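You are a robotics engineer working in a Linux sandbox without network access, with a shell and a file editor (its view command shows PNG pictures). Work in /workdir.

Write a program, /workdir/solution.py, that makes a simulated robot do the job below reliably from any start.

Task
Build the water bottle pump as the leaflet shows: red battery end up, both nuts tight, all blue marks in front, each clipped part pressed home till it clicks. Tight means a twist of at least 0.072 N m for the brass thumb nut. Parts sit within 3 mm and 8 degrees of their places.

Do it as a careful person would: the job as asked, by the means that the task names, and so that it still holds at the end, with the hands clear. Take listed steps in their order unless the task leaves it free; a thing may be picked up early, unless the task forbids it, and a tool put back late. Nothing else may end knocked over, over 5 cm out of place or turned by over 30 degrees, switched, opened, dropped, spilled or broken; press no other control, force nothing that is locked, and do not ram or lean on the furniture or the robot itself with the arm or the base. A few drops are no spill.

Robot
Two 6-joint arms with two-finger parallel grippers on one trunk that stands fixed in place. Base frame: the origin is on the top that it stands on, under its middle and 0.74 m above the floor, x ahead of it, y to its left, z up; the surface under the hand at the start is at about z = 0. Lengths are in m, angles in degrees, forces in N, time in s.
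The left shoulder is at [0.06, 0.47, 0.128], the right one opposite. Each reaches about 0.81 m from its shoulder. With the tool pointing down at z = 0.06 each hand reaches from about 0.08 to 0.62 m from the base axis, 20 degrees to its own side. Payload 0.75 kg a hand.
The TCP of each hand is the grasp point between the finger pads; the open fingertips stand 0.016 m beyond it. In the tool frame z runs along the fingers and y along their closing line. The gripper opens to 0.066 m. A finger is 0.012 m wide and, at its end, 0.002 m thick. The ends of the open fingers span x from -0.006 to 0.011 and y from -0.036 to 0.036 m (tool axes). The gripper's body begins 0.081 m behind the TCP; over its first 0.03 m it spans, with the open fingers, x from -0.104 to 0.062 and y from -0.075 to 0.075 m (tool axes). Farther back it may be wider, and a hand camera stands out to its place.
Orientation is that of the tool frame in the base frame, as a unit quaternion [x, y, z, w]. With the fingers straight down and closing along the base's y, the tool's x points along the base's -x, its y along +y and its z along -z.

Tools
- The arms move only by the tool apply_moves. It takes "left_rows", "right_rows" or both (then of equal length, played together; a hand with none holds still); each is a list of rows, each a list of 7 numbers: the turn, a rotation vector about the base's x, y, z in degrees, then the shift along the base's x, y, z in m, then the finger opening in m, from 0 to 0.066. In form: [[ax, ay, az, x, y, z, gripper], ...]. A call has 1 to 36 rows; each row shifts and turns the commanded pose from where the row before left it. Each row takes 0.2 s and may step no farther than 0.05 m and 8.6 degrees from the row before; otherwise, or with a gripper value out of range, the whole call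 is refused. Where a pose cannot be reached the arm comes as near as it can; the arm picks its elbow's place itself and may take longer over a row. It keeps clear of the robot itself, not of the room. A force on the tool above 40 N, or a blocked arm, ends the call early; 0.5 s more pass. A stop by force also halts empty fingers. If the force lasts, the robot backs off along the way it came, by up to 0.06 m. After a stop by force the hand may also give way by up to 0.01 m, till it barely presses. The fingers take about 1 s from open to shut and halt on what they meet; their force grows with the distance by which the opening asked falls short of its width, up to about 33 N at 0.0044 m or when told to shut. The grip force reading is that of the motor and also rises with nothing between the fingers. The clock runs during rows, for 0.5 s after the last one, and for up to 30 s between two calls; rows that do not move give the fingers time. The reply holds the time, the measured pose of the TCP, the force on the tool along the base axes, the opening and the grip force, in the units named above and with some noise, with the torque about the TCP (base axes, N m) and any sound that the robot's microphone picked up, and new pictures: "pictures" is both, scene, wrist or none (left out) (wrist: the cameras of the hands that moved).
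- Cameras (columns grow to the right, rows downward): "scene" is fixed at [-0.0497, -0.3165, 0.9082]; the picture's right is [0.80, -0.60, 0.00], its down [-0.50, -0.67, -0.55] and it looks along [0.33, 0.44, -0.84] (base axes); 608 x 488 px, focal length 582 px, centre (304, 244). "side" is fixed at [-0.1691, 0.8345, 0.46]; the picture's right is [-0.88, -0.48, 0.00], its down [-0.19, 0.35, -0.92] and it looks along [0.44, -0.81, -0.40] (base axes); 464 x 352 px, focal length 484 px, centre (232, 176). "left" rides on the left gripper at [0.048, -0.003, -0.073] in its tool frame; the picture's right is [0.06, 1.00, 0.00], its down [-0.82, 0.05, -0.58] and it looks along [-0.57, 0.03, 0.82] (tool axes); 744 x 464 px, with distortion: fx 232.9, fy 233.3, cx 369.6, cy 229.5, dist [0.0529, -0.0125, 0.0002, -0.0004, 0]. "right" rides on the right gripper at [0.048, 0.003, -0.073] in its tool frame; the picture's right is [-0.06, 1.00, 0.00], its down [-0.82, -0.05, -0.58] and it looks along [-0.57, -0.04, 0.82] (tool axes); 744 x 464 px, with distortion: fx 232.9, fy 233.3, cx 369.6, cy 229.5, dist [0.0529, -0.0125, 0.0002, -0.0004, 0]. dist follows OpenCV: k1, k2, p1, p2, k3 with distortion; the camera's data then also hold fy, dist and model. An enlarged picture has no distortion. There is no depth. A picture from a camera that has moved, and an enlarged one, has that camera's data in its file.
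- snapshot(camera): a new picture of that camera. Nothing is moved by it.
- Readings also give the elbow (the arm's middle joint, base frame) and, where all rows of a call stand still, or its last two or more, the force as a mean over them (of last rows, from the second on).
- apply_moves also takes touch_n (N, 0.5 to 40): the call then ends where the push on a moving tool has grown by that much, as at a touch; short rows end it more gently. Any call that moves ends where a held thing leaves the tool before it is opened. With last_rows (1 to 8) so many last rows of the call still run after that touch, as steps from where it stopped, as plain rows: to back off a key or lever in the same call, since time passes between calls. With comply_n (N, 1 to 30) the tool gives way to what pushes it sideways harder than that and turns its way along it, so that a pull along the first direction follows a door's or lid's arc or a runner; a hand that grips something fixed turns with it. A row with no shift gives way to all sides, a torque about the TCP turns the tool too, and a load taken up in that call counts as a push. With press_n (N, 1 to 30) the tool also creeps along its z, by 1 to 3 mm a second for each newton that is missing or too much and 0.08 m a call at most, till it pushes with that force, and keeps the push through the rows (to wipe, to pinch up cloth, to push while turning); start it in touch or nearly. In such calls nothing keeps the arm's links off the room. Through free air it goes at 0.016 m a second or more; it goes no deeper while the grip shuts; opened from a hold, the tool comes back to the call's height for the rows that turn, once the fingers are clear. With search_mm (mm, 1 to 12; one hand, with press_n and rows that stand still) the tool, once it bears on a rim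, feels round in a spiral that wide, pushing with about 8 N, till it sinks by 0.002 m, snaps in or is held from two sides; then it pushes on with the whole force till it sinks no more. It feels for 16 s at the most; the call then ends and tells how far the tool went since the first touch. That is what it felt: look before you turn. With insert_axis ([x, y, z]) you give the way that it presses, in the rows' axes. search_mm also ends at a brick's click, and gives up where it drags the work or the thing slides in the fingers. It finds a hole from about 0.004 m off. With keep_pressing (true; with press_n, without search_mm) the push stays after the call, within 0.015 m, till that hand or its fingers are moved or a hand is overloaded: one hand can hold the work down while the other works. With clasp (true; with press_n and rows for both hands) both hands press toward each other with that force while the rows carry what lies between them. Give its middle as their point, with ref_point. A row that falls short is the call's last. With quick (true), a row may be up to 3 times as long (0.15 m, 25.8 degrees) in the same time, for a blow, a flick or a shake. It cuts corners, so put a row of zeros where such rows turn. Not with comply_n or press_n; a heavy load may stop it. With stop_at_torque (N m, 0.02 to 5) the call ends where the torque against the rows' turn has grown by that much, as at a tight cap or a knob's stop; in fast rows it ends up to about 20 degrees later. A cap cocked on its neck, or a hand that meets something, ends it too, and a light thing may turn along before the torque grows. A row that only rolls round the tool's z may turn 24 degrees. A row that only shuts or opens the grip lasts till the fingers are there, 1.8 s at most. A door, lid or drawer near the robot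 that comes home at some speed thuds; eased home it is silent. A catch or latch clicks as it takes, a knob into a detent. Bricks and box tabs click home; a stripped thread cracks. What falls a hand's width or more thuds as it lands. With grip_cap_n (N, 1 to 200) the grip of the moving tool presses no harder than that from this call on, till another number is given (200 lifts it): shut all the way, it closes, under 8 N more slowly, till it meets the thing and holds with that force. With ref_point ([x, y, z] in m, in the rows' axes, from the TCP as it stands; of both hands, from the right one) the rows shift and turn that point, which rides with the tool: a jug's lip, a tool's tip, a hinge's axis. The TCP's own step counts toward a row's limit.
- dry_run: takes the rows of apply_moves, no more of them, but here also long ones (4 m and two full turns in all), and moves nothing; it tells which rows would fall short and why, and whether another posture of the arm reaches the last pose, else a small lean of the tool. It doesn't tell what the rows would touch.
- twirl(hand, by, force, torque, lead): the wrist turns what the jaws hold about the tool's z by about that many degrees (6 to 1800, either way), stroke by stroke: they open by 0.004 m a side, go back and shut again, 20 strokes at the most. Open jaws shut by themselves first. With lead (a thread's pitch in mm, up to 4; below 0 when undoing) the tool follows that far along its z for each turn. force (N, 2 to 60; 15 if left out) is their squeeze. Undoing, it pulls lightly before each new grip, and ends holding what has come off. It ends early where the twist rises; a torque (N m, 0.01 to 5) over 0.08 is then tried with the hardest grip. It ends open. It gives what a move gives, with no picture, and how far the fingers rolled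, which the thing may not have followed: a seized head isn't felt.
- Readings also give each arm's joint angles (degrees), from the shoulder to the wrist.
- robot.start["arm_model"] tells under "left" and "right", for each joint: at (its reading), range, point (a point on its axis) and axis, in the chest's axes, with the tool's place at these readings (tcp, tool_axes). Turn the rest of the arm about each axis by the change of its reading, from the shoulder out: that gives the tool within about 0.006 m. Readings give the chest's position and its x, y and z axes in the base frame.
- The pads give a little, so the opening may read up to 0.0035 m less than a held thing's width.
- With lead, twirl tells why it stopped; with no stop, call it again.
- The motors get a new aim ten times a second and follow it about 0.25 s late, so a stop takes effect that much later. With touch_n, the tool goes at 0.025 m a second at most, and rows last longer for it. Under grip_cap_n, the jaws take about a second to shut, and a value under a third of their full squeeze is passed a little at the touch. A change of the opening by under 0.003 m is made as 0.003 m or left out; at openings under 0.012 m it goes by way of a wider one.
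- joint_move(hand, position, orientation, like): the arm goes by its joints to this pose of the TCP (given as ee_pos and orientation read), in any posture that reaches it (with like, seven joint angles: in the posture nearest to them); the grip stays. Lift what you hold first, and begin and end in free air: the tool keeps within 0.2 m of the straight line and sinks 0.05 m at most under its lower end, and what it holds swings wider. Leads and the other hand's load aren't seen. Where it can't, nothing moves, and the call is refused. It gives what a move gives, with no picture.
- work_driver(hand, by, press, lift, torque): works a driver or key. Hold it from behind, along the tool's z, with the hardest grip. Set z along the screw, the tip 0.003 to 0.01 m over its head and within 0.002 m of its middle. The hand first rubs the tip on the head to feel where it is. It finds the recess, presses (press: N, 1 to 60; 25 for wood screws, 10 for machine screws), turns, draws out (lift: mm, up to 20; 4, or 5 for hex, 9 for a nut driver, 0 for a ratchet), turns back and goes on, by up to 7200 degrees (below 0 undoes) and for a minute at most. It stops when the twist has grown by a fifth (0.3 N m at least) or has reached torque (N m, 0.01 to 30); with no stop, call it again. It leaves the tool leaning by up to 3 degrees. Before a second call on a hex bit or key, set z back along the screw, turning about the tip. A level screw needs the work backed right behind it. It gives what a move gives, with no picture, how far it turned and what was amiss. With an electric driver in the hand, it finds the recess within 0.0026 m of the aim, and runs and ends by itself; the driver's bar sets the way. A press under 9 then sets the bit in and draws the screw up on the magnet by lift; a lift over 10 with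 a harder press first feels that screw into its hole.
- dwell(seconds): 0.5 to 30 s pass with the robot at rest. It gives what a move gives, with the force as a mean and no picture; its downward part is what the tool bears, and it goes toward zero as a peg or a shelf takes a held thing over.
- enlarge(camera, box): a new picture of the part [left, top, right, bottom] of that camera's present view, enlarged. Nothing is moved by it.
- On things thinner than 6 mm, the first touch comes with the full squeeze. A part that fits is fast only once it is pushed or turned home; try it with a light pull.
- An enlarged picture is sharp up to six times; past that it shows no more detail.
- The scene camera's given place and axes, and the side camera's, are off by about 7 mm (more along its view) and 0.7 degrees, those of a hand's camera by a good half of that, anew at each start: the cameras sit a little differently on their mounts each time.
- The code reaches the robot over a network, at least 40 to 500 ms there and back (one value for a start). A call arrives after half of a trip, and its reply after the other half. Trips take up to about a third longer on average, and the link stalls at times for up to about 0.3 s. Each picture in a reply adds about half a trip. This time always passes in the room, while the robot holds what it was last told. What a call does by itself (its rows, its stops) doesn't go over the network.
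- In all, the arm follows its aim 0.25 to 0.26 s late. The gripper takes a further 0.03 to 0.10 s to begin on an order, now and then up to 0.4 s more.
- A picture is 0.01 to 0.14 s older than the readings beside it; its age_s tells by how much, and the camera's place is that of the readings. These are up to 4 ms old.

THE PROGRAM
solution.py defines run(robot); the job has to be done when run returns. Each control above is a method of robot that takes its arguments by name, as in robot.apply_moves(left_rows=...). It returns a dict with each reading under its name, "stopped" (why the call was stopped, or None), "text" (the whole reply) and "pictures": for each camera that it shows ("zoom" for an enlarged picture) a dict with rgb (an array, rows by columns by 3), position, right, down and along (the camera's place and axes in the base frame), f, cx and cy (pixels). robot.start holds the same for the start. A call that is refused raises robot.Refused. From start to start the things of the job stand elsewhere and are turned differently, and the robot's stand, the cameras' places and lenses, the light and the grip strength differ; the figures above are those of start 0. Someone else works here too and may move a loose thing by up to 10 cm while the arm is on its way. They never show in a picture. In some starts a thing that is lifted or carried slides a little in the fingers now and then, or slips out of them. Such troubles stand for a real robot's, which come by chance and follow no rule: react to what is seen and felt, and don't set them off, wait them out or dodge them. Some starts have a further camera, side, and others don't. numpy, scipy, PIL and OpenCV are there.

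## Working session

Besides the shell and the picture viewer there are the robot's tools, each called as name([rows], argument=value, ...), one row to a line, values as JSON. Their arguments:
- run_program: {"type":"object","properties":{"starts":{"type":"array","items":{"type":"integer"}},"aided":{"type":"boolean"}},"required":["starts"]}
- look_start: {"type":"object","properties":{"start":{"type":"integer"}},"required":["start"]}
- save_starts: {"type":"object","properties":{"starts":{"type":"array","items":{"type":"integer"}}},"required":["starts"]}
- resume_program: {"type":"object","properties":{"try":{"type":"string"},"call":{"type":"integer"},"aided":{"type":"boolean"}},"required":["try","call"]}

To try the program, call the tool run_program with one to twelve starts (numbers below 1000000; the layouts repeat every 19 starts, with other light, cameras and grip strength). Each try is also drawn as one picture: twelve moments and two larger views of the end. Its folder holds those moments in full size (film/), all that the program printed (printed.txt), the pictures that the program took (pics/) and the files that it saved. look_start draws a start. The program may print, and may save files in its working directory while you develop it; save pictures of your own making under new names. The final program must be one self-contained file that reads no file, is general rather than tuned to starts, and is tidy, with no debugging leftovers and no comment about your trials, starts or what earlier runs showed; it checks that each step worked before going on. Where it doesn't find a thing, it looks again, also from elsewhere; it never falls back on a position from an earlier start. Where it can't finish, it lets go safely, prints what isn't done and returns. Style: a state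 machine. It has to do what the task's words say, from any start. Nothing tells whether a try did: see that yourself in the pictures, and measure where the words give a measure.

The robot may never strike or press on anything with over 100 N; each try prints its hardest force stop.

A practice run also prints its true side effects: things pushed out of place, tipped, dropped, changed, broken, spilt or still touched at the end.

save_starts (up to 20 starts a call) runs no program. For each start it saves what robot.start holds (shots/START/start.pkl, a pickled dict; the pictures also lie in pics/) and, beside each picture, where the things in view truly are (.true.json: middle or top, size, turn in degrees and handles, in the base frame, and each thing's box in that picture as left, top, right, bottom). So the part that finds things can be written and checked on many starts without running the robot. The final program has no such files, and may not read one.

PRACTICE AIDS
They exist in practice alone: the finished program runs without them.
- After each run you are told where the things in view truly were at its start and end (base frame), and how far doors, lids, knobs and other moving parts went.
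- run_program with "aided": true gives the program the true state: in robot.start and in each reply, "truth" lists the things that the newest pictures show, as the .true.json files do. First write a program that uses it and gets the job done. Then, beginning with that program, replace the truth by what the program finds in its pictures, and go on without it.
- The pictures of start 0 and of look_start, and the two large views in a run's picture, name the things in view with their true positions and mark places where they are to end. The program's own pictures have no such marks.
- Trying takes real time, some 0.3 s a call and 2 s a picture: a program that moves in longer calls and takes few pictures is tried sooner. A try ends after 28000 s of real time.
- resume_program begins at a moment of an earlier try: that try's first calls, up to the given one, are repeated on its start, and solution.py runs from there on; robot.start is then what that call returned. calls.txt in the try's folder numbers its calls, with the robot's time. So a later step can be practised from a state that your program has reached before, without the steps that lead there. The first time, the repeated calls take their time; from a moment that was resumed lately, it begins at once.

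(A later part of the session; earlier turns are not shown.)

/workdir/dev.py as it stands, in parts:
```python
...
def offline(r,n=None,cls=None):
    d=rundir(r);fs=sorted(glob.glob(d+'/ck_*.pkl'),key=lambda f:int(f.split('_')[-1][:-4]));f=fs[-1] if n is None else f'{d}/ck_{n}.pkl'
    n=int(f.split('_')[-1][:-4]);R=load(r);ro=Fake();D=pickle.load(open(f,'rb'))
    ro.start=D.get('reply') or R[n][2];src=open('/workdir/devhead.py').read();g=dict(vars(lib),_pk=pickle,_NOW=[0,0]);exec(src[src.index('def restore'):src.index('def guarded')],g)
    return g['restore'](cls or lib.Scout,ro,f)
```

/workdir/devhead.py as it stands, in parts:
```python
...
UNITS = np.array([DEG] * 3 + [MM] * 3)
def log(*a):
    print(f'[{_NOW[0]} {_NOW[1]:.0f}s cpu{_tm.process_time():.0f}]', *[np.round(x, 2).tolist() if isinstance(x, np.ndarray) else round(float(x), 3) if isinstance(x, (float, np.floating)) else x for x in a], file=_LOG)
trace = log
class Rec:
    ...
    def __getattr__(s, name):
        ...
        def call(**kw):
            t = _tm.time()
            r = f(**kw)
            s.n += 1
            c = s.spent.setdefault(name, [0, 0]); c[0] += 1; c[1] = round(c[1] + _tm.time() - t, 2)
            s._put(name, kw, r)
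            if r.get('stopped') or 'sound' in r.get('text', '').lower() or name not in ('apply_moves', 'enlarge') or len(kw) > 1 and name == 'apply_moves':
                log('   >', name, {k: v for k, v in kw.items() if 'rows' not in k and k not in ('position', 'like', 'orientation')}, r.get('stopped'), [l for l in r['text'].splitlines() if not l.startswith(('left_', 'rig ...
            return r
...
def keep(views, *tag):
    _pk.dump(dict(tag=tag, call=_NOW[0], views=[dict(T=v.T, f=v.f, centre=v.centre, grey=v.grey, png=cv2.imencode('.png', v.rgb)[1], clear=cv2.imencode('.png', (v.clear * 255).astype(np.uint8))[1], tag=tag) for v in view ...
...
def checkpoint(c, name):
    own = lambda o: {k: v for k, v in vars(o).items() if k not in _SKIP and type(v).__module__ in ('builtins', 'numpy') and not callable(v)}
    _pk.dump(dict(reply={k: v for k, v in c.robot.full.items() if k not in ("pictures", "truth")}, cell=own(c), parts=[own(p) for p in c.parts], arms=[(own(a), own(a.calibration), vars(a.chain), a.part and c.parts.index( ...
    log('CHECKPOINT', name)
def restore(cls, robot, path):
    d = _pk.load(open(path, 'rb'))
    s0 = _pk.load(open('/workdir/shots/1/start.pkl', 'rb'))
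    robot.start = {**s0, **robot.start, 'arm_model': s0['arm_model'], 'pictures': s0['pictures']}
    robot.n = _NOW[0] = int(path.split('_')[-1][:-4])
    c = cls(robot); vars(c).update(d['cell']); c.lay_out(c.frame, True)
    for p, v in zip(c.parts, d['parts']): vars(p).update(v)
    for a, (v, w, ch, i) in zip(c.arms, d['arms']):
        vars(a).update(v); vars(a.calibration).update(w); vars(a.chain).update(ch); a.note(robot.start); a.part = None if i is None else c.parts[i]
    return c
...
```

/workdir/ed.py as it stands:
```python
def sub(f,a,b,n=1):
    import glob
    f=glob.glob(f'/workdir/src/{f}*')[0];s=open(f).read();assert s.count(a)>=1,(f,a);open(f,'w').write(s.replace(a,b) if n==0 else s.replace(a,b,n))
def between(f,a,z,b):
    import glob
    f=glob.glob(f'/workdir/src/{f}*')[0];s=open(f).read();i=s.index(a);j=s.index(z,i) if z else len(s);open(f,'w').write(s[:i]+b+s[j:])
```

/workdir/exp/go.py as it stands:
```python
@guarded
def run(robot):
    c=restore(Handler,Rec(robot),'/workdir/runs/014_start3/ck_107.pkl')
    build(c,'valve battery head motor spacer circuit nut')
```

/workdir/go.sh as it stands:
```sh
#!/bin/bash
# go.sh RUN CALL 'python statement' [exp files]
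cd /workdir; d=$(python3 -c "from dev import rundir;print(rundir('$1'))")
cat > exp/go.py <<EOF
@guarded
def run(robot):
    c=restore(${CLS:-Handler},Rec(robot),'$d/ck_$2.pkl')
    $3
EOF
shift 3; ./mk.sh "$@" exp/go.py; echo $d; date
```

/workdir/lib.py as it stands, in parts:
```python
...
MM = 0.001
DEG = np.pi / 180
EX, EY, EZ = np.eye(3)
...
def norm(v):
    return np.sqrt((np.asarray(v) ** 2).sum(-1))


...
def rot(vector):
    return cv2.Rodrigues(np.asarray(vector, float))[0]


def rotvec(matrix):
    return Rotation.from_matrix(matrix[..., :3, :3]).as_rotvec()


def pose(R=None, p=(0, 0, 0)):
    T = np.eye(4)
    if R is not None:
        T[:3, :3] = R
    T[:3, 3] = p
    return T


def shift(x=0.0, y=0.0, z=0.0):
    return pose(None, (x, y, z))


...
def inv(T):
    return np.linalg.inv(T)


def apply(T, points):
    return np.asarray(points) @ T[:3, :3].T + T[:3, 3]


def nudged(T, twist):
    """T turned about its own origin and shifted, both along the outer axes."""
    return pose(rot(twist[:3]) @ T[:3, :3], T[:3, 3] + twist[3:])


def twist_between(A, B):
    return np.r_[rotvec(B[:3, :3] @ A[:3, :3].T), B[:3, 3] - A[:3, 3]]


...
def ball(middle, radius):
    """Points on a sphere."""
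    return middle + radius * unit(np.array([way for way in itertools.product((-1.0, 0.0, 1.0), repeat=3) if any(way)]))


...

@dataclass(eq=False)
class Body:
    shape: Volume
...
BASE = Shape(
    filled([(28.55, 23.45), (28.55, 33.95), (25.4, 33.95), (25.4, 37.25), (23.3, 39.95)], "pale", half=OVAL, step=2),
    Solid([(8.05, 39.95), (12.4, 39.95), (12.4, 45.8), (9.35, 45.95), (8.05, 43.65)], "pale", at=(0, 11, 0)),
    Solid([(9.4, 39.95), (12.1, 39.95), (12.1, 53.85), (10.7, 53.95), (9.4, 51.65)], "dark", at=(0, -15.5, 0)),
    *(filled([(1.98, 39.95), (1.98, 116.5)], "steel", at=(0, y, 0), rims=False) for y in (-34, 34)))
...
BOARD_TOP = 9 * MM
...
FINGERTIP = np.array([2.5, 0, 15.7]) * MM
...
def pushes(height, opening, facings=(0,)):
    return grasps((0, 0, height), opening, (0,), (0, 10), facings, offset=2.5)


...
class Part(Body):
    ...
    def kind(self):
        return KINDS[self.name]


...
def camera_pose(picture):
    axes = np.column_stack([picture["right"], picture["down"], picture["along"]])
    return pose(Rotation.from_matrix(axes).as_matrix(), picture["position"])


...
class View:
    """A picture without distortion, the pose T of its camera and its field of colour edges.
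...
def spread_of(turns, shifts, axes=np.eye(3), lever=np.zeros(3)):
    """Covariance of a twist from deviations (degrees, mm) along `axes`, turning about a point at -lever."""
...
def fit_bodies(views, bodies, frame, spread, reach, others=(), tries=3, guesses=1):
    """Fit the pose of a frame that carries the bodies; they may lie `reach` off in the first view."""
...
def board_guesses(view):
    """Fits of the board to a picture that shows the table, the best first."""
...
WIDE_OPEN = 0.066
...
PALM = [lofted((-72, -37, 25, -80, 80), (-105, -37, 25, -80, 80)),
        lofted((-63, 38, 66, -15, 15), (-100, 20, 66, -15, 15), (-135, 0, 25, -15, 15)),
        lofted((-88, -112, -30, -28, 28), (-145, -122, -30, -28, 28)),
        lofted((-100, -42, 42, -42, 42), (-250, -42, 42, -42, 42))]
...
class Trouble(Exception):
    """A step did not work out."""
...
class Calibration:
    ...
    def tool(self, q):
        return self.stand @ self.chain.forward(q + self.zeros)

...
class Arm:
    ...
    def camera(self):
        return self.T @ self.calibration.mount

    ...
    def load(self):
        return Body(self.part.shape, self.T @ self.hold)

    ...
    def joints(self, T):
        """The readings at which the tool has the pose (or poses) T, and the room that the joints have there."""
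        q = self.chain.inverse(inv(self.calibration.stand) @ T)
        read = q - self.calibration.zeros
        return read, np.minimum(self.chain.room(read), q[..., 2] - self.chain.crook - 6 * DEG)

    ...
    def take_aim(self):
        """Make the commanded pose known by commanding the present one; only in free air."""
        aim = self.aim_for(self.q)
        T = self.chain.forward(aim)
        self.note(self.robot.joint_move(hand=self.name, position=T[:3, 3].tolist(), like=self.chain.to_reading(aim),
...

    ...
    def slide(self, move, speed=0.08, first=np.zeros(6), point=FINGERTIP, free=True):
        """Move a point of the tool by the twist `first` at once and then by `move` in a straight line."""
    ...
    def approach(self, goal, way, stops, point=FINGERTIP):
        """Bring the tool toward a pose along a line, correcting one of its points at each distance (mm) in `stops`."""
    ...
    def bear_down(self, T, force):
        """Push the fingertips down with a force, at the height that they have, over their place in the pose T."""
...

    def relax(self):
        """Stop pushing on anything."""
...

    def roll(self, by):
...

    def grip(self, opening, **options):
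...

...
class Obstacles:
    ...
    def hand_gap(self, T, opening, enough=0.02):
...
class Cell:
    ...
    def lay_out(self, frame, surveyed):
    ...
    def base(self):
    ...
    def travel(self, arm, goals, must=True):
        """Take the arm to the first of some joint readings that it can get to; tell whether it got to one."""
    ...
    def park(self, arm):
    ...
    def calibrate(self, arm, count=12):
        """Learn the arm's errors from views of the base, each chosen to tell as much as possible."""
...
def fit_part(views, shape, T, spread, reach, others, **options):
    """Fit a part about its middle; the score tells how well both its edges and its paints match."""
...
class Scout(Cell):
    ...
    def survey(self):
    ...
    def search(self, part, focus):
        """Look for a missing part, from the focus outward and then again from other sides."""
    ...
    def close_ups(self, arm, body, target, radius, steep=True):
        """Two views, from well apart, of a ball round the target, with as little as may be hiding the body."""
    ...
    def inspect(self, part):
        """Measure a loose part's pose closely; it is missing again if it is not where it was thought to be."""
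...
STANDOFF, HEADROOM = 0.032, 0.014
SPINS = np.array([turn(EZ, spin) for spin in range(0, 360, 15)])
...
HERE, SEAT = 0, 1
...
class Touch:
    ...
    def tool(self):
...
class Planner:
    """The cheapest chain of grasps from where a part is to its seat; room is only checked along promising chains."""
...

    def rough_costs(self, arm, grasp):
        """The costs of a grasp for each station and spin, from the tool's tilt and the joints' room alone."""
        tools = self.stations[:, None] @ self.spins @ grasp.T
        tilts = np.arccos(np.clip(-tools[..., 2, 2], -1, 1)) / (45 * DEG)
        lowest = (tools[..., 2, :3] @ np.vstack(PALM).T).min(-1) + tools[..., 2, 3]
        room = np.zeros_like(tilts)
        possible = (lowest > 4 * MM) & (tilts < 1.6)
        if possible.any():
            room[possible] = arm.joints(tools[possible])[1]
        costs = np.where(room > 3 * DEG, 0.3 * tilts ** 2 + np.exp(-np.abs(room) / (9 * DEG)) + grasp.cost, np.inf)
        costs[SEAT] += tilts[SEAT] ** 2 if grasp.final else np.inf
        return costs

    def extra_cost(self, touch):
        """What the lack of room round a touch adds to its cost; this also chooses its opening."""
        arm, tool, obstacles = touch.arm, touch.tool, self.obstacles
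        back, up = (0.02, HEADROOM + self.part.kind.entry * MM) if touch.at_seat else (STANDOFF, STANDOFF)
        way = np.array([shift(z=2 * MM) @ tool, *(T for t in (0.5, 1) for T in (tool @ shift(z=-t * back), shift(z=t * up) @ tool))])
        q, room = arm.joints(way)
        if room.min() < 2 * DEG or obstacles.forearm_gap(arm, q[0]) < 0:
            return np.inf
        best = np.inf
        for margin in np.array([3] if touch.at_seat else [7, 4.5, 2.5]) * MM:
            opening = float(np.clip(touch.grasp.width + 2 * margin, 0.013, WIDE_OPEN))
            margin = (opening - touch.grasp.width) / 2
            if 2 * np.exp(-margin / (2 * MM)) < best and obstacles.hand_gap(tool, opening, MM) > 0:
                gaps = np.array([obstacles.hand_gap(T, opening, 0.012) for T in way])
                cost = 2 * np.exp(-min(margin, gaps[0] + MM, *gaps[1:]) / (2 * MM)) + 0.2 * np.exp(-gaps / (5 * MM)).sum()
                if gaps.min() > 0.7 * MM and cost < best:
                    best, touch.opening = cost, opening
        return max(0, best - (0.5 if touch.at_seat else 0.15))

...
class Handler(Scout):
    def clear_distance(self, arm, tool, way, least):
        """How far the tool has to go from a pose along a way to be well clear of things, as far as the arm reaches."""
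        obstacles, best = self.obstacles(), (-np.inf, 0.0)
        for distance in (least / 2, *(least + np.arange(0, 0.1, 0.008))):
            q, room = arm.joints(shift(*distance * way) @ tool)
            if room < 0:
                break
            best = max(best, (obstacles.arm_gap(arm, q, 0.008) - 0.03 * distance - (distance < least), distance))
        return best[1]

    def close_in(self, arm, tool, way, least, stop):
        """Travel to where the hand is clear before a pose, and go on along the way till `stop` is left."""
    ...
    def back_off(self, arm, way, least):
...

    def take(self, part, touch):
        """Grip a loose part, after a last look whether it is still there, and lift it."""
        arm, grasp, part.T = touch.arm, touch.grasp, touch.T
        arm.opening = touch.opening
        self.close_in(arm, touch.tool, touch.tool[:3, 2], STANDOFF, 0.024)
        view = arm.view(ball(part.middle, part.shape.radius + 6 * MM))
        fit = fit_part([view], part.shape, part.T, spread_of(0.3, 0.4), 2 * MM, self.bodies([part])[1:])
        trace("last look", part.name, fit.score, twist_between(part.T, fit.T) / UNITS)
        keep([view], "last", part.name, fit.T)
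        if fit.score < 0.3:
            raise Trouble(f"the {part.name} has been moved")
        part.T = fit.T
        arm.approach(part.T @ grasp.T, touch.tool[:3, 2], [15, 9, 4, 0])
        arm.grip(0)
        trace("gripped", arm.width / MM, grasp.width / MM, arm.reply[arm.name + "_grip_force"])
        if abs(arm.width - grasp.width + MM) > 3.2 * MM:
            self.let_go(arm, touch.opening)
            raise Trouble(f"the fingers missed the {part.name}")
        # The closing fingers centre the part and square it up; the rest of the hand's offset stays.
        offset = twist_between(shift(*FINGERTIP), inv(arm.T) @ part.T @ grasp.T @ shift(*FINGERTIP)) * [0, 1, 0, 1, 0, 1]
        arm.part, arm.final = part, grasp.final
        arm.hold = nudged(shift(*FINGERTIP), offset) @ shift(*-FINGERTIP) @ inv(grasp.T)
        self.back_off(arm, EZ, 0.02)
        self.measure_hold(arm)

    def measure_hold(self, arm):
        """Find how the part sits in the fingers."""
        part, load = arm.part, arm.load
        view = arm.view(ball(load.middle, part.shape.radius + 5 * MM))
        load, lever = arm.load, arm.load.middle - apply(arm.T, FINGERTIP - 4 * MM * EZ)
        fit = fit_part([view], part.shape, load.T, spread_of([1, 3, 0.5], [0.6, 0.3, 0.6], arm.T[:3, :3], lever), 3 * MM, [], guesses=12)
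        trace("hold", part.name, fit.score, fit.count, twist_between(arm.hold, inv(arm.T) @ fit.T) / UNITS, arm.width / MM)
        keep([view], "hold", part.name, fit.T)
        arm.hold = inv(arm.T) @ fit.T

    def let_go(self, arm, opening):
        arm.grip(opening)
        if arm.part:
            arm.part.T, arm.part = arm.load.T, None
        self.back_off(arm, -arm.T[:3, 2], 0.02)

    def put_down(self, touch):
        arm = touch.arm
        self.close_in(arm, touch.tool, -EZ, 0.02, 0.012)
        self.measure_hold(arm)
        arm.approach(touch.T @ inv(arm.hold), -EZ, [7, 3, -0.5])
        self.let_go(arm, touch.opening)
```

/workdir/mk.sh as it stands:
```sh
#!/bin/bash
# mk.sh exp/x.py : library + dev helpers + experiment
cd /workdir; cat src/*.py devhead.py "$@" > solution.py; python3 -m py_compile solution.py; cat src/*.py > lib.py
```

```bash
cd /workdir && python3 - <<'EOF'
from ed import *
between('i_handle','    def take(self','    def measure_hold','''    def take(self, part, touch):
        """Grip a part, after a last look whether it is still there, and lift it or have the other hand let go."""
        arm, giver, grasp, part.T = touch.arm, self.other(touch.arm), touch.grasp, touch.T
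        arm.opening, way = touch.opening, touch.tool[:3, 2]
        self.close_in(arm, touch.tool, way, STANDOFF, 0.024)
        view = arm.view(ball(part.middle, part.shape.radius + 6 * MM))
        fit = fit_part([view], part.shape, part.T, spread_of(0.3, 0.4), 2 * MM, self.screens(arm, [part]))
        trace("last look", part.name, fit.score, twist_between(part.T, fit.T) / UNITS)
        keep([view], "last", part.name, fit.T)
        if fit.score < 0.3:
            raise Trouble(f"the {part.name} has been moved")
        part.T = fit.T
        goal = part.T @ grasp.T
        arm.approach(goal, way, [15, 9, 4, 0])
        for _ in range(3):
            if (apply(goal, FINGERTIP) - apply(arm.T, FINGERTIP)) @ way > 0.8 * MM:
                arm.approach(goal, way, [-0.4])
        arm.grip(0)
        trace("gripped", arm.width / MM, grasp.width / MM, arm.reply[arm.name + "_grip_force"])
        if arm.width < 0.5 * MM or abs(arm.width - grasp.width + MM) > 3.2 * MM:
            self.let_go(arm, touch.opening)
            raise Trouble(f"the fingers missed the {part.name}")
        # The closing fingers centre the part and square it up; the rest of the hand's offset stays.
        offset = twist_between(shift(*FINGERTIP), inv(arm.T) @ goal @ shift(*FINGERTIP)) * [0, 1, 0, 1, 0, 1]
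        arm.part, arm.final = part, grasp.final
        arm.hold = nudged(shift(*FINGERTIP), offset) @ shift(*-FINGERTIP) @ inv(grasp.T)
        if giver.part:
            self.let_go(giver, giver.width + 0.012)
        else:
            self.back_off(arm, EZ, 0.02)
        self.measure_hold(arm)

''')
between('i_handle','    def let_go',None,'''    def let_go(self, arm, opening):
        arm.relax()
        arm.grip(opening)
        if arm.part:
            arm.part.T, arm.part = arm.load.T, None
        self.back_off(arm, -arm.T[:3, 2], 0.02)

    def sink(self, arm, point, place):
        """Lower a point of the tool toward a place till it bears on something; tell how far above the place that is."""
        step, free = 4 * MM, None
        while True:
            miss = place - apply(arm.T, point)
            arm.slide(-step * EZ, 0.03, np.r_[0, 0, 0, miss[:2], 0], point, free=False)
            height = apply(arm.T, point)[2] - place[2]
            advance = -miss[2] - height
            free = arm.force[2] if free is None else free
            trace("  sink", step / MM, (apply(arm.T, point) - place) / MM, arm.force, arm.heard)
            if height < -2.5 * MM or arm.force[2] > free + 8 or advance < 1.2 * MM and step > 6 * MM:
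                return height
            step = 6.5 * MM if advance < 1.2 * MM else np.clip(min(1.5 * advance, height), 4 * MM, 9 * MM)

    def put_down(self, touch):
        arm = touch.arm
        self.close_in(arm, touch.tool, -EZ, 0.02, 0.012)
        self.measure_hold(arm)
        goal = touch.T @ inv(arm.hold)
        arm.approach(goal, -EZ, [8, 5, 2])
        self.sink(arm, FINGERTIP, apply(goal, FINGERTIP))
        self.let_go(arm, touch.opening)

    def hand_over(self, given, taken):
        giver, part = given.arm, given.arm.part
        self.park(taken.arm)
        self.travel(giver, [giver.joints(given.tool)[0]])
        self.measure_hold(giver)
        views = self.close_ups(taken.arm, giver.load, giver.load.middle, part.shape.radius + 0.01, steep=False)
        fit = fit_part(views, part.shape, giver.load.T, spread_of(3, 2), 4 * MM, [giver.hand], guesses=12)
        trace("meeting", fit.score, twist_between(giver.load.T, fit.T) / UNITS)
        keep(views, "meeting", part.name, fit.T)
        taken.T, giver.hold = fit.T, inv(giver.T) @ fit.T
        self.take(part, taken)
''')
sub('i_handle','obstacles, best = self.obstacles(), ','obstacles, best = self.obstacles([arm.part], arm), ')
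between('h_plan','    def rough_costs','    def extra_cost','''    def rough_costs(self, arm, grasp):
        """The costs of a grasp for each station and spin, before the room round the hand is checked."""
        tools = self.stations[:, None] @ self.spins @ grasp.T
        costs = posture_costs(arm, tools) + grasp.cost
        costs[SEAT] += tilts(tools[SEAT]) ** 2 if grasp.final else np.inf
        return costs

''')
sub('h_plan','''@dataclass
class Touch''','''def tilts(tools):
    return np.arccos(np.clip(-tools[..., 2, 2], -1, 1)) / (45 * DEG)


def posture_costs(arm, tools):
    """What speaks against tool poses: their tilt, and a lack of room for the joints."""
    lowest = (tools[..., 2, :3] @ np.vstack(PALM).T).min(-1) + tools[..., 2, 3]
    room = np.zeros_like(lowest)
    possible = (lowest > 4 * MM) & (tilts(tools) < 1.6)
    if possible.any():
        room[possible] = arm.joints(tools[possible])[1]
    return np.where(room > 3 * DEG, 0.3 * tilts(tools) ** 2 + np.exp(-np.abs(room) / (9 * DEG)), np.inf)


@dataclass
class Touch''')
EOF
cat > src/j_fit.py <<'EOF'


# ---------------------------------------------------------------------------
# Fitting: putting a part into its seat, clipping it in or screwing it down
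# ---------------------------------------------------------------------------

PROBES = [np.zeros(3)] * 2 + [rot(EZ * 2.4 * k) @ EX * (1 + 0.1 * k) * MM for k in range(7)]
THREAD = 4 * MM
GRIP_PUSHES, FIRM_PUSHES = (6, 11, 16), (8, 14, 20, 25, 30, 34)


class Fitter(Handler):
    def seat(self, part):
        return self.base.T @ part.seat

    def pump_views(self, arm, body):
        """Views of the pump together with a body on or over it."""
        low, high = apply(self.base.T, BASE.low[2] * EZ), apply(body.T, body.shape.high * EZ)
        target = (low + high) / 2
        return self.close_ups(arm, body, target, np.hypot(norm(high - low) / 2, 0.05), steep=False)

    def measure_pump(self, views, part, screens):
        """Find where the base has got to in its nest, by itself and by the parts that are clipped to it."""
        fitted = [other for other in self.parts if other.fitted]
        firm = [self.base, *(other for other in fitted if other.kind.pushes)]
        level = self.base.T @ shift(z=part.seat[2, 3])
        fit = fit_bodies(views, firm, level, spread_of([0.1, 0.1, 1], [1, 1, 0.15]), 3 * MM,
                         [body for body in screens if body not in firm])
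        trace("pump", fit.score, fit.count, twist_between(level, fit.T) / UNITS, twist_between(self.frame, self.base.T) / UNITS)
        if fit.score < 0.25:
            raise Trouble("the pump is not where it should be")
        self.base.T = pose(rot(EZ * rotvec(fit.T)[2]), fit.T[:3, 3]) @ shift(z=-part.seat[2, 3])
        for other in fitted:
            other.T = self.seat(other)
        keep(views, "pump", part.name, self.base.T)

    def gauge(self, arm):
        """Measure the pump and the part that an arm holds over it, with the help of the other hand's camera."""
        part, watcher = arm.part, self.other(arm)
        self.measure_hold(arm)
        views, screens = self.pump_views(watcher, arm.load), self.screens(watcher, [])
        own = arm.view(ball(arm.load.middle, part.shape.radius + 5 * MM))
        self.measure_pump(views, part, [arm.load, *screens])
        fit = fit_part([*views, own], part.shape, arm.load.T, spread_of(1.5, 1), 2 * MM, screens, guesses=6)
        trace("gauge", part.name, fit.score, fit.count, twist_between(arm.load.T, fit.T) / UNITS)
        keep([*views, own], "gauge", part.name, fit.T)
        arm.hold = inv(arm.T) @ fit.T

    def line_up(self, arm, seat, height):
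        """Bring the held part exactly over a pose, a little above the height where it would first touch."""
        goal, point = seat @ inv(arm.hold), arm.hold[:3, 3]
        for _ in range(4):
            arm.approach(goal, -EZ, height + np.array([9, 6, 3]), point)
            if norm((arm.load.T - seat)[:2, 3]) < 0.8 * MM:
                break

    def insert(self, touch):
        """Put the held part into its seat; where it catches, lift it and try again a little aside."""
        arm, part = touch.arm, touch.arm.part
        entry, spin = part.kind.entry, inv(self.seat(part)) @ touch.T
        bottom = 3 * MM + THREAD * (part.name == "nut") * 0.85
        self.close_in(arm, touch.tool, -EZ, (entry + 18) * MM, (entry + 12) * MM)
        height = entry * MM
        for attempt, probe in enumerate(PROBES):
            if attempt in (0, 2, 6) and height > (entry - 4) * MM:
                if attempt:
                    arm.slide(0.012 * EZ, free=False)
                self.gauge(arm)
            seat = shift(*probe) @ self.seat(part) @ spin
            self.line_up(arm, seat, min(height / MM, entry))
            arm.heard = ""
            height = self.sink(arm, arm.hold[:3, 3], seat[:3, 3])
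            trace("sunk", part.name, attempt, height / MM)
            if height < bottom or "snap" in arm.heard:
                return
        self.back_off(arm, EZ, (entry + 15) * MM - height)
        raise Trouble(f"the {part.name} does not go into its seat")

    def press(self, arm, T, forces):
        """Push harder and harder till a clip is heard; tell whether it was."""
        for force in forces:
            if "snap" not in arm.heard:
                arm.bear_down(T, force)
                trace("  press", force, (apply(arm.T, FINGERTIP) - apply(T, FINGERTIP)) / MM, arm.force, arm.heard)
        arm.relax()
        return "snap" in arm.heard

    def push_home(self, part):
        """Press a part into its clip with the fingertips."""
        spins = SPINS if part.kind.round else SPINS[:1]
        tools = np.array([self.seat(part) @ spin @ push.T for spin in spins for push in part.kind.pushes])
        obstacles, opening = self.obstacles([part]), part.kind.pushes[0].width
        tools = tools[[obstacles.hand_gap(T, opening, 2 * MM) > MM for T in tools]]
        costs = {arm: posture_costs(arm, tools) + 5 * tilts(tools) ** 2 for arm in self.arms}
        arm = min(self.arms, key=lambda arm: costs[arm].min())
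        tool, arm.opening = tools[costs[arm].argmin()], opening
        self.close_in(arm, tool, -EZ, 0.028, 0.02)
        arm.approach(tool, -EZ, [14, 9, 5])
        arm.heard = ""
        self.sink(arm, FINGERTIP, apply(tool, FINGERTIP))
        clicked = self.press(arm, tool, FIRM_PUSHES)
        self.back_off(arm, EZ, 0.02)
        return clicked

    def screw(self, arm, opening):
        part = arm.part
        self.park(self.other(arm))
        for stroke in range(9):
            arm.bear_down(arm.T, 1.5)
            while arm.aim[5] < 160 * DEG:
                arm.roll(min(115 * DEG, 168 * DEG - arm.aim[5]))
                trace("  roll", stroke, arm.q[5] / DEG, (arm.aim - arm.q)[5] / DEG, (arm.load.T - self.seat(part))[:3, 3] / MM, arm.force, arm.torque, arm.width / MM, arm.heard)
            arm.relax()
            arm.grip(opening)
            arm.roll(-336 * DEG)
            view = arm.view(ball(arm.load.middle, 0.02))
            T = shift(z=min(0, (arm.load.T - self.seat(part))[2, 3] * 0) + 2 * MM) @ self.seat(part)
            fit = fit_part([view], part.shape, T, spread_of(0.5, [0.3, 0.3, 4]), 3 * MM, [])
            trace("nut at", fit.score, (fit.T - self.seat(part))[:3, 3] / MM, "hand", (arm.load.T - self.seat(part))[:3, 3] / MM, arm.torque, (arm.aim - arm.q)[5] / DEG)
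            keep([view], "nut", part.name, fit.T)
            if stroke < 8:
                arm.grip(0)

    def verify(self, part, arm):
        """Look whether a part sits in its seat."""
        body = Body(part.shape, self.seat(part))
        views, screens = self.pump_views(arm, body), self.screens(arm, [part])
        self.measure_pump(views, part, [body, *screens])
        fit = fit_part(views, part.shape, self.seat(part), spread_of(3, 2), 3 * MM, screens)
        trace("RESULT", part.name, fit.score, twist_between(self.seat(part), fit.T) / UNITS)
        keep(views, "result", part.name, fit.T)
        part.T = fit.T
        return fit.score > 0.25 and norm((fit.T - self.seat(part))[:3, 3]) < 5.5 * MM
EOF
cat > src/k_job.py <<'EOF'


# ---------------------------------------------------------------------------
# The job as a state machine: each state does its work and returns the next state
# ---------------------------------------------------------------------------

class Job(Fitter):
    PATIENCE = 6

    def __init__(self, robot):
        super().__init__(robot)
        self.touch, self.troubles = None, 0

    @property
    def part(self):
        """The part that the leaflet asks for next."""
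        return next((part for part in self.parts if not part.fitted), None)

    def plan(self):
        return Planner(self, self.part, self.seat(self.part)).plan()

    def getting_ready(self):
        picture = self.robot.start["pictures"]["scene"]
        T = board_guesses(View(picture, camera_pose(picture)))[0].T
        self.lay_out(pose(rot(EZ * rotvec(T)[2]), [*T[:2, 3], BOARD_TOP]), surveyed=False)
        for arm in self.arms[::-1]:
            arm.take_aim()
        for arm in self.arms[::-1]:
            self.park(self.other(arm))
            self.calibrate(arm)
        return self.surveying

    def surveying(self):
        self.survey()
        return self.locating

    def locating(self):
        if self.part.T is None:
            self.search(self.part, self.frame[:3, 3])
        self.inspect(self.part)
        return self.taking

    def taking(self):
        self.take(self.part, self.plan()[0])
        return self.carrying

    def carrying(self):
        _, self.touch, *later = self.plan()
        if self.touch.at_seat:
            self.insert(self.touch)
            return self.fastening
        if self.part.kind.rests:
            self.put_down(self.touch)
            return self.locating
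        self.hand_over(self.touch, later[0])
        return self.carrying

    def fastening(self):
        arm, part = next(arm for arm in self.arms if arm.part), self.part
        opening = float(np.clip(arm.width + 7 * MM, 0.013, WIDE_OPEN))
        loose = False
        if part.name == "nut":
            self.screw(arm, opening)
        elif part.kind.pushes is not None:
            loose = not self.press(arm, arm.T, GRIP_PUSHES if part.kind.pushes else FIRM_PUSHES)
        self.let_go(arm, opening)
        part.T = self.seat(part)
        return self.clipping if loose and part.kind.pushes else self.checking

    def clipping(self):
        trace("CLICKED", self.part.name, self.push_home(self.part))
        return self.checking

    def checking(self):
        part = self.part
        if not self.verify(part, self.arms[1]):
            raise SystemError(f"the {part.name} does not sit in its seat")
        part.T, part.fitted, self.troubles = self.seat(part), True, 0
        return self.locating if self.part else self.finishing

    def finishing(self):
        for arm in self.arms:
            self.park(arm)

    def recovering(self):
        for arm in self.arms:
            if arm.reply["stopped"]:
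                raise SystemError("stopped")
        return self.carrying if any(arm.part for arm in self.arms) else self.locating

    def work(self, state):
        while state:
            try:
                trace("STATE", state.__name__, self.part and self.part.name, checkpoint(self, state.__name__))
                state = state()
            except Trouble as trouble:
                trace("TROUBLE", trouble)
                self.troubles += 1
                state = self.recovering if self.troubles < self.PATIENCE else None
EOF
cat > exp/all.py <<'EOF'
@guarded
def run(robot):
    job = Job(Rec(robot))
    job.work(job.getting_ready)
EOF
python3 - <<'EOF'
s=open('/workdir/devhead.py').read()
s=s.replace("    log('CHECKPOINT', name)\n","    return ''\n")
s=s.replace("'sound' in r.get('text', '').lower()","'heard' in r")
open('/workdir/devhead.py','w').write(s)
EOF
sed -i 's/CLS:-Handler/CLS:-Job/' go.sh; ./go.sh 16 207 "c.work(c.locating)"
```

```text
/workdir/runs/016_start3
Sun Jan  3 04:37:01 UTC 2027
```

```bash
cd /workdir && python3 - <<'EOF'
s=open('/workdir/devhead.py').read()
s=s.replace("cell=own(c), parts","cell=own(c), base=c.base.T if c.fixtures else None, parts")
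s=s.replace("    for p, v in zip(c.parts, d['parts']): vars(p).update(v)","    if d.get('base') is not None: c.base.T = d['base']\n    for p, v in zip(c.parts, d['parts']): vars(p).update(v, seat=p.seat)")
open('/workdir/devhead.py','w').write(s)
EOF
./go.sh 16 207 "c.work(c.locating)"; cat > lg.sh <<'EOF'
#!/bin/bash
# lg.sh RUN [grep -E pattern] [from call] [to call]
cd /workdir; d=$(ls -d runs/$(printf %03d ${1%%:*})_start$( [[ $1 == *:* ]] && echo ${1##*:} || echo '*'))
for x in $d; do echo "== $x"; awk -v a=${3:-0} -v b=${4:-99999} '{n=substr($1,2)+0; if ($1 !~ /^\[/ || (n>=a && n<=b)) print}' $x/log.txt | grep -E "${2:-.}" | sed -E 's/^\[([0-9]+) [0-9]+s cpu[0-9]+\]/\1/; s/, / /g' | cut -c1-${W:-170}; done
EOF
chmod +x lg.sh
```

```text
/workdir/runs/016_start3
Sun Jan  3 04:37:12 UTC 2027
```

resume_program(try="016_start3", call=207)

```text
start 3: the program ran to its end; ended at 790 s after 288 calls; force stops 0; side effects: wp nut is still touched; picture: runs/019_start3/film.png
truly, at the start (base frame, m): red valve middle [0.394, 0.338, 0.017], turned -26.0 degrees; blue battery middle [0.328, 0.196, 0.042], turned 158.0 degrees; white spacer middle [0.31, 0.25, 0.043], turned -90.0 degrees; white spacer middle [0.31, 0.31, 0.043], turned -90.0 degrees; green circuit board middle [0.395, 0.25, 0.027], turned -90.0 degrees; blue lamp ring middle [0.146, -0.161, 0.004], turned 96.0 degrees; pump head middle [0.355, 0.365, 0.02], turned 75.0 degrees; pump motor middle [0.262, 0.137, 0.021], turned -40.0 degrees; brass thumb nut middle [0.24, -0.015, 0.014], turned -90.0 degrees; brass thumb nut middle [0.24, -0.07, 0.014], turned -90.0 degrees; black pump shell middle [0.415, -0.016, 0.038], turned 169.0 degrees; grey pump lid middle [0.304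, -0.076, 0.022], turned 100.0 degrees; silver key middle [0.215, -0.138, 0.017], turned 42.0 degrees; steel spout middle [0.401, -0.114, 0.016], turned 142.0 degrees; green staff t-shirt middle [0.588, 0.398, 0.048], its own corners (two of the hem, then the upper outer ends) [[0.682, 0.406, 0.008], [0.578, 0.378, 0.006], [0.668, 0.527, 0.016], [0.657, 0.338, 0.005]], the middle of its top edge [0.477, 0.43, 0.008], 12% lying open; tea towel middle [0.291, 0.532, 0.02], its own corners [[0.404, 0.457, 0.029], [0.404, 0.606, 0.005], [0.19, 0.606, 0.005], [0.182, 0.461, 0.024]], 25% lying open
truly, at the end (base frame, m): blue battery middle [0.348, 0.068, 0.083], turned 109.0 degrees; white spacer middle [0.348, 0.116, 0.084], turned 29.0 degrees; white spacer middle [0.348, 0.048, 0.083], turned -152.0 degrees; green circuit board middle [0.349, 0.081, 0.123], turned -90.0 degrees; blue lamp ring middle [0.146, -0.161, 0.004], turned 96.0 degrees; pump head middle [0.347, 0.094, 0.068], turned 0.0 degrees; pump motor middle [0.349, 0.094, 0.093], turned 112.0 degrees; brass thumb nut middle [0.35, 0.116, 0.125], turned 74.0 degrees; brass thumb nut middle [0.24, -0.07, 0.014], turned -90.0 degrees; black pump shell middle [0.415, -0.016, 0.038], turned 169.0 degrees; grey pump lid middle [0.304, -0.076, 0.022], turned 100.0 degrees; silver key middle [0.215, -0.138, 0.017], turned 42.0 degrees; steel spout middle [0.401, -0.115, 0.015], turned 143.0 degrees; pump base middle [0.347, 0.083, 0.069], turned -90.0 degrees; pump parts board middle [0.325, 0.085, 0.026], turned -90.0 degrees; bottle pump leaflet middle [0.621, 0.007, 0.133], turned -91.0 degrees
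EXC SystemError('stopped')
```

```bash
cd /workdir; ./lg.sh 19 | grep -v "approach\|STATE\|last look\|gripped\|inspect" | head -90
```

```text
== runs/019_start3
211 plan motor 188 2.786 l(24,15 t47@-36 x@115 p45 c0.25 o4.5) l(34,10 t45@-90 x@-90 p45 c0.25 o3.0)
222 hold motor 0.656 106 [-0.35 -0.43 -0.08 -0.91 0.39 -0.04] 22.4
222 plan motor 12 1.375 held l(34,11 t45@-90 x@-90 p45 c0 o3.0)
226 hold motor 0.625 103 [0.02 0.66 0.0 0.2 0.02 0.28] 22.4
231 pump 0.698 1077 [0.04 -0.03 0.55 0.56 -0.46 -0.06] [0.0 0.0 0.0 0.0 0.0 0.0]
231 gauge motor 0.506 256 [0.86 -0.5 0.01 0.77 0.74 0.8]
235   sink 4.0 [-0.47 -0.66 3.37] [-3.4 2.6 0.8] 
236   sink 4.0 [0.56 -0.37 2.14] [-2.9 3.3 -0.6] 
237   sink 4.0 [0.41 -0.35 1.18] [-2.6 4.0 4.2] 
238   sink 6.5 [0.84 -1.27 1.33] [-3.4 5.2 9.9] 
238 sunk motor 0 1.331
239   press 6 [-0.53 0.16 -0.7] [0.6 0.9 8.6] 
240   press 11 [-0.89 0.91 -0.86] [-1.2 -0.7 12.4] 
241    > apply_moves {} None ["left joints allow a turn about the tool's z of: [260.0 -90.0]" 'heard: snap']
241   press 16 [-1.64 1.14 -1.6] [0.4 -2.6 15.9] snap
250 pump 0.688 1077 [-0.02 -0.08 -0.12 -0.27 0.46 -0.27] [0.0 0.0 0.55 0.56 -0.46 -0.06]
250 RESULT motor 0.567 [0.08 0.18 -0.02 -0.08 0.12 0.06]
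255 plan spacer 82 0.2 l(30,25 t0@36 x@145 p0 c0.0 o7.0) l(34,12 t0@0 x@-90 p0 c0.0 o3.0)
266 hold spacer 0.475 66 [0.67 -2.97 0.01 -3.08 -0.4 -0.29] 10.6
266 plan spacer 23 0.193 held l(34,12 t2@-108 x@-90 p2 c0 o3.0)
269 hold spacer 0.469 67 [0.01 -0.07 0.0 -0.02 -0.05 -0.03] 10.6
274 pump 0.678 790 [-0.02 0.05 -0.08 0.03 -0.18 0.03] [0.0 0.0 0.42 0.29 -0.0 -0.34]
274 gauge spacer 0.425 272 [-0.96 0.49 -0.02 0.41 -1.22 0.08]
278   sink 4.0 [0.36 -0.43 78.82] [1.2 -0.4 1.4] 
279   sink 4.0 [0.06 -0.24 76.92] [-0.1 -0.1 0.9] 
280   sink 4.0 [-0.13 -0.25 74.12] [0.7 0.2 1.2] 
281   sink 4.2 [-0.13 -0.18 69.42] [0.2 -0.4 2.0] 
282   sink 7.051 [0.37 -0.71 62.52] [0.8 0.0 1.5] 
283   sink 9.0 [0.38 -0.55 54.01] [1.2 0.8 1.2] 
284   sink 9.0 [0.3 -0.48 45.61] [-0.4 -1.3 3.0] 
285   sink 9.0 [-0.18 0.27 35.21] [0.8 -0.3 1.7] 
286   sink 9.0 [0.14 -0.07 24.7] [0.6 -0.4 2.3] 
287   sink 9.0 [0.46 -0.59 14.39] [0.3 0.0 1.3] 
288   sink 9.0 [0.58 -0.73 3.68] [-0.1 0.2 1.7] 
289   sink 4.0 [0.79 -0.64 0.28] [1.5 -1.4 5.1] 
290   sink 4.0 [1.48 -0.83 0.17] [0.5 0.1 9.3] 
291   sink 6.5 [1.97 -1.38 0.04] [0.8 0.8 13.8] 
291 sunk spacer 0 0.041
299 pump 0.683 900 [-0.01 -0.02 -0.71 0.31 -0.28 0.09] [0.0 0.0 0.34 0.32 -0.19 -0.31]
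299 RESULT spacer 0.612 [0.11 -0.01 0.02 0.18 0.75 -0.04]
305 plan spacer 62 0.198 l(30,31 t0@-173 x@149 p0 c0.0 o7.0) l(34,5 t0@0 x@90 p0 c0.0 o3.0)
315 hold spacer 0.432 67 [0.31 -3.0 0.0 -2.73 -0.08 -0.14] 10.2
315 plan spacer 22 0.216 held l(34,5 t2@82 x@90 p2 c0 o3.0)
318 hold spacer 0.499 67 [0.04 0.02 -0.0 0.13 -0.03 -0.1] 10.2
323 pump 0.584 846 [-0.01 0.04 0.07 -0.31 0.13 -0.06] [0.0 0.0 -0.37 0.63 -0.47 -0.22]
323 gauge spacer 0.465 278 [-0.49 0.2 0.0 0.67 -0.88 -0.09]
327   sink 4.0 [0.52 -0.38 74.93] [5.7 -7.9 2.2] 
328   sink 6.016 [-0.08 0.08 68.93] [5.4 -8.4 2.6] 
329   sink 8.994 [0.37 -0.74 67.91] [4.8 -6.5 6.3] 
329 sunk spacer 0 67.914
333   sink 4.0 [-0.51 -0.17 66.35] [3.1 -4.6 2.0] 
334   sink 4.0 [-0.32 -0.21 61.15] [3.1 -5.6 2.0] 
335   sink 7.799 [-0.31 -0.76 52.56] [3.6 -5.8 2.5] 
336   sink 9.0 [-0.11 -0.53 42.38] [2.9 -5.3 2.3] 
337   sink 9.0 [-0.3 -0.48 32.09] [4.6 -6.2 1.9] 
338   sink 9.0 [-0.1 -0.22 22.18] [3.8 -6.4 1.5] 
339   sink 9.0 [0.11 -0.64 10.95] [4.0 -5.5 2.0] 
340   sink 9.0 [-0.17 -1.26 0.73] [3.3 -5.9 3.5] 
341   sink 4.0 [0.21 -1.91 0.58] [2.6 -3.3 7.1] 
342   sink 6.5 [0.7 -2.93 0.42] [2.3 -3.5 11.2] 
342 sunk spacer 1 0.417
350 pump 0.664 721 [-0.04 0.03 -0.52 0.03 0.14 0.01] [0.0 0.0 -0.3 0.32 -0.34 -0.28]
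350 RESULT spacer 0.603 [0.67 0.54 -0.01 1.42 -1.27 0.88]
355 plan circuit 4 0.081 l(39,25 t0@90 x@90 p0 c0.0 o7.0) l(34,8 t0@0 x@89 p0 c0.0 o3.0)
366 hold circuit 0.612 558 [-0.94 -0.06 0.13 -0.51 0.43 -0.13] 39.3
366 plan circuit 2 0.055 held l(34,8 t1@155 x@89 p1 c0 o3.0)
369 hold circuit 0.598 557 [-0.17 -0.13 -0.12 0.01 0.05 -0.03] 39.3
374 pump 0.71 682 [-0.03 0.03 0.13 0.14 -0.46 -0.11] [0.0 0.0 -0.82 0.35 -0.2 -0.27]
374 gauge circuit 0.587 678 [0.13 0.26 0.07 0.92 -0.36 -0.42]
378   sink 4.0 [-0.6 -0.04 8.35] [3.8 -5.2 -0.1] 
379   sink 6.795 [-0.79 0.42 0.45] [3.3 -6.0 2.2] 
380   sink 4.0 [0.47 -0.77 0.27] [2.7 -4.0 5.5] 
381   sink 6.5 [0.64 -1.02 0.22] [2.3 -3.0 9.3] 
381 sunk circuit 0 0.216
389 pump 0.723 659 [-0.03 0.02 0.05 -0.05 0.16 -0.02] [0.0 0.0 -0.69 0.5 -0.66 -0.38]
389 RESULT circuit 0.612 [0.13 0.03 0.14 -0.35 -0.28 0.07]
393 plan nut 42 0.437 l(23,-2 t0@38 x@34 p0 c0.0 o4.5) l(34,12 t0@0 x@179 p0 c0.0 o3.0)
405 hold nut 0.712 75 [0.25 0.5 -0.02 0.25 0.15 -0.45] 13.2
405 plan nut 23 0.189 held l(34,12 t1@-162 x@-1 p1 c0 o3.0)
408 hold nut 0.687 75 [-0.02 -0.07 -0.0 0.19 0.01 -0.39] 13.2
414 pump 0.698 648 [-0.01 -0.03 0.33 0.02 -0.2 -0.3] [0.0 0.0 -0.64 0.44 -0.5 -0.4]
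414 gauge nut 0.584 72 [0.13 0.69 0.01 -0.03 -0.39 -0.89]
418   sink 4.0 [-0.61 0.16 8.25] [3.5 -4.5 1.1] 
419   sink 6.022 [-0.16 0.11 4.39] [3.5 -2.8 5.5] 
420   sink 4.388 [0.01 0.11 4.16] [0.2 -2.2 8.5] 
421   sink 6.5 [0.32 -0.18 4.01] [-0.1 0.5 13.2] 
421 sunk nut 0 4.015
425   roll 0 167.778 0.222 [-0.59 -0.99 4.22] [0.7 -0.7 1.0] [0.18 0.01 0.08] 12.5 
429 nut at 0.486 [-0.28 -0.21 5.11] hand [-1.05 0.13 3.8] [0.03 0.1 -0.03] -0.741
```

```bash
cd /workdir && W=260 ./lg.sh 19 . 422 | grep -v "^  " | head -70; ls -la --time-style=full-iso runs/019_start3/{solution.py,log.txt,ck_2*} | cut -c30-; tail -3 runs/019_start3/log.txt | cut -c1-80; grep -o "^\[[0-9]* [0-9]*s cpu[0-9]*" runs/019_start3/log.txt | tail -1
```

```text
== runs/019_start3
425   roll 0 167.778 0.222 [-0.59 -0.99 4.22] [0.7 -0.7 1.0] [0.18 0.01 0.08] 12.5 
429 nut at 0.486 [-0.28 -0.21 5.11] hand [-1.05 0.13 3.8] [0.03 0.1 -0.03] -0.741
432   roll 1 -53.825 0.523 [-2.22 1.06 3.38] [-1.3 0.9 0.4] [-0.06 -0.02 0.11] 13.5 
433   roll 1 61.451 0.247 [-0.94 0.43 3.41] [0.2 -1.4 -0.6] [0.13 0.09 0.09] 13.5 
434   roll 1 167.674 0.326 [-1.51 0.43 3.14] [-0.8 0.8 0.5] [-0.04 0.04 0.05] 13.5 
438 nut at 0.495 [0.17 -0.07 4.4] hand [-0.77 0.2 2.94] [0.02 0.03 -0.03] -0.79
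441   roll 2 -54.181 0.506 [-1.65 1.11 3.26] [0.6 -1.6 0.6] [0.06 0.18 0.09] 12.5 
442   roll 2 60.645 0.681 [-1.12 0.2 2.68] [0.0 0.4 0.5] [0.02 0.2 0.13] 12.5 
443   roll 2 167.887 0.113 [-1.72 -0.2 2.91] [0.8 -1.5 1.9] [0.14 0.13 0.11] 12.5 
447 nut at 0.486 [-0.1 -0.11 3.67] hand [-2.03 -0.39 2.74] [-0.01 -0.02 -0.05] -0.923
450   roll 3 -53.399 0.189 [-3.14 1.54 2.78] [1.3 -0.5 0.4] [0.17 0.04 0.08] 13.5 
451   roll 3 61.285 0.504 [-1.55 1.49 2.11] [1.0 -0.3 0.2] [0.03 0.08 0.07] 13.5 
452   roll 3 167.66 0.34 [-2.47 0.95 2.13] [-0.4 1.3 -0.3] [0.12 0.02 0.08] 13.5 
456 nut at 0.516 [-0.17 -0.11 2.64] hand [-2.47 0.52 1.74] [0.04 0.02 -0.04] -1.0
459   roll 4 -53.553 0.334 [-2.36 1.84 1.85] [0.3 -1.3 -0.8] [0.11 -0.08 0.07] 12.5 
460   roll 4 61.139 0.642 [-1.86 2.47 1.92] [1.9 -0.6 0.0] [0.06 0.04 0.07] 12.5 
461   roll 4 167.633 0.367 [-1.92 1.37 1.52] [0.5 -2.3 0.3] [0.18 0.02 0.08] 12.5 
465 nut at 0.494 [0.01 0.31 2.76] hand [-1.8 -0.14 1.21] [0.05 -0.03 -0.06] -0.815
468   roll 5 -54.212 0.76 [-2.76 1.45 1.35] [1.1 -0.4 0.0] [0.17 0.09 0.09] 13.5 
469   roll 5 60.931 0.617 [-1.75 1.77 1.09] [0.1 -0.4 -0.5] [0.07 0.15 0.06] 13.5 
470   roll 5 167.752 0.248 [-2.02 0.16 1.09] [0.1 -0.9 -0.7] [0.21 -0.02 0.1] 13.5 
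474 nut at 0.475 [-0.24 0.2 2.43] hand [-2.44 -0.36 0.84] [0.0 -0.04 -0.07] -1.053
477   roll 6 -53.641 0.341 [-2.42 0.48 0.83] [-0.1 0.2 0.2] [0.09 0.04 0.09] 12.5 
478   roll 6 60.765 0.935 [-1.35 0.92 0.76] [-2.8 1.8 0.1] [0.07 0.13 0.19] 12.5 
479   roll 6 167.322 0.678 [-1.02 -1.0 0.96] [1.2 -0.3 0.1] [0.22 0.05 0.07] 12.5 
483 nut at 0.487 [-0.09 0.21 1.73] hand [-1.4 -0.75 0.94] [-0.03 0.05 -0.03] -0.724
486   roll 7 -54.232 0.4 [-2.29 0.86 1.03] [-0.1 0.2 -0.4] [0.12 0.07 0.07] 12.9 
487   roll 7 60.443 0.725 [0.53 3.13 1.27] [0.4 0.5 3.7] [0.19 0.15 0.14] 11.9 
488   roll 7 167.236 0.764 [0.19 -1.58 0.74] [1.9 -2.1 0.0] [-0.12 0.05 0.22] 11.9 
492 nut at 0.51 [-0.18 0.04 1.15] hand [-0.04 -2.09 0.83] [0.02 0.01 -0.03] -0.781
495    > apply_moves {} stopped in row 8 (left hand): the held thing left the tool; the commanded pose is now the measured one ["left joints allow a turn about the tool's z of: [230.0 -120.0]" 'stopped in row 8 (left hand): the held thing left the tool; the co
495 TROUBLE stopped in row 8 (left hand): the held thing left the tool; the commanded pose is now the measured one
495 STATE recovering nut 
495 Traceback (most recent call last):
SystemError: stopped
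739 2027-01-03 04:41:11.825777318 +0000 runs/019_start3/ck_207.pkl
775 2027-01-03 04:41:20.593036158 +0000 runs/019_start3/ck_211.pkl
776 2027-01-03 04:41:38.739801088 +0000 runs/019_start3/ck_222.pkl
892 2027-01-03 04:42:33.376421867 +0000 runs/019_start3/ck_238.pkl
894 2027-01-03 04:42:59.784651636 +0000 runs/019_start3/ck_245.pkl
904 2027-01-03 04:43:10.771352874 +0000 runs/019_start3/ck_250.pkl
898 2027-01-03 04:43:23.097609050 +0000 runs/019_start3/ck_255.pkl
890 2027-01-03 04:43:38.274166676 +0000 runs/019_start3/ck_266.pkl
898 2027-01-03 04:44:31.509817723 +0000 runs/019_start3/ck_291.pkl
900 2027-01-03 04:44:38.717127408 +0000 runs/019_start3/ck_294.pkl
895 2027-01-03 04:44:49.863780260 +0000 runs/019_start3/ck_299.pkl
117 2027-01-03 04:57:31.393236488 +0000 runs/019_start3/log.txt
200 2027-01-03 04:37:22.829884847 +0000 runs/019_start3/solution.py
    raise SystemError("stopped")
SystemError: stopped

[495 790s cpu18
```

```bash
cd /workdir && for f in $(ls runs/019_start3/ck_*.pkl); do n=${f##*_}; n=${n%.pkl}; echo "$n $(date -r $f +%T) $(grep -m1 "^\[$n .*STATE" runs/019_start3/log.txt | cut -c1-60)"; done | tail -22; ls -la --time-style=full-iso runs/019_start3/pics | tail -12 | cut -c40-; python3 show.py 19 gauge,nut motor,nut 0,4
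```

```text
238 04:42:33 [238 407s cpu4] STATE fastening motor 
245 04:42:59 [245 415s cpu4] STATE checking motor 
250 04:43:10 [250 427s cpu5] STATE locating spacer 
255 04:43:23 [255 439s cpu6] STATE taking spacer 
266 04:43:38 [266 452s cpu6] STATE carrying spacer 
291 04:44:31 [291 482s cpu7] STATE fastening spacer 
294 04:44:38 [294 486s cpu7] STATE checking spacer 
299 04:44:49 [299 497s cpu8] STATE locating spacer 
305 04:45:02 [305 508s cpu9] STATE taking spacer 
315 04:45:18 [315 521s cpu9] STATE carrying spacer 
342 04:46:41 [342 553s cpu10] STATE fastening spacer 
345 04:46:47 [345 556s cpu10] STATE checking spacer 
350 04:46:56 [350 564s cpu11] STATE locating circuit 
355 04:47:09 [355 575s cpu13] STATE taking circuit 
366 04:47:25 [366 590s cpu13] STATE carrying circuit 
381 04:48:07 [381 609s cpu14] STATE fastening circuit 
384 04:48:13 [384 612s cpu14] STATE checking circuit 
389 04:48:20 [389 619s cpu15] STATE locating nut 
393 04:48:29 [393 626s cpu16] STATE taking nut 
405 04:48:50 [405 646s cpu17] STATE carrying nut 
421 04:49:34 [421 668s cpu18] STATE fastening nut 
495 04:57:31 [495 790s cpu18] STATE recovering nut 
-01 00:00:00.000000000 +0000 496_zoom.json
-01 00:00:00.000000000 +0000 496_zoom.png
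-01 00:00:00.000000000 +0000 505_zoom.json
-01 00:00:00.000000000 +0000 505_zoom.png
-01 00:00:00.000000000 +0000 515_zoom.json
-01 00:00:00.000000000 +0000 515_zoom.png
-01 00:00:00.000000000 +0000 524_zoom.json
-01 00:00:00.000000000 +0000 524_zoom.png
-01 00:00:00.000000000 +0000 533_zoom.json
-01 00:00:00.000000000 +0000 533_zoom.png
-01 00:00:00.000000000 +0000 543_zoom.json
-01 00:00:00.000000000 +0000 543_zoom.png
```

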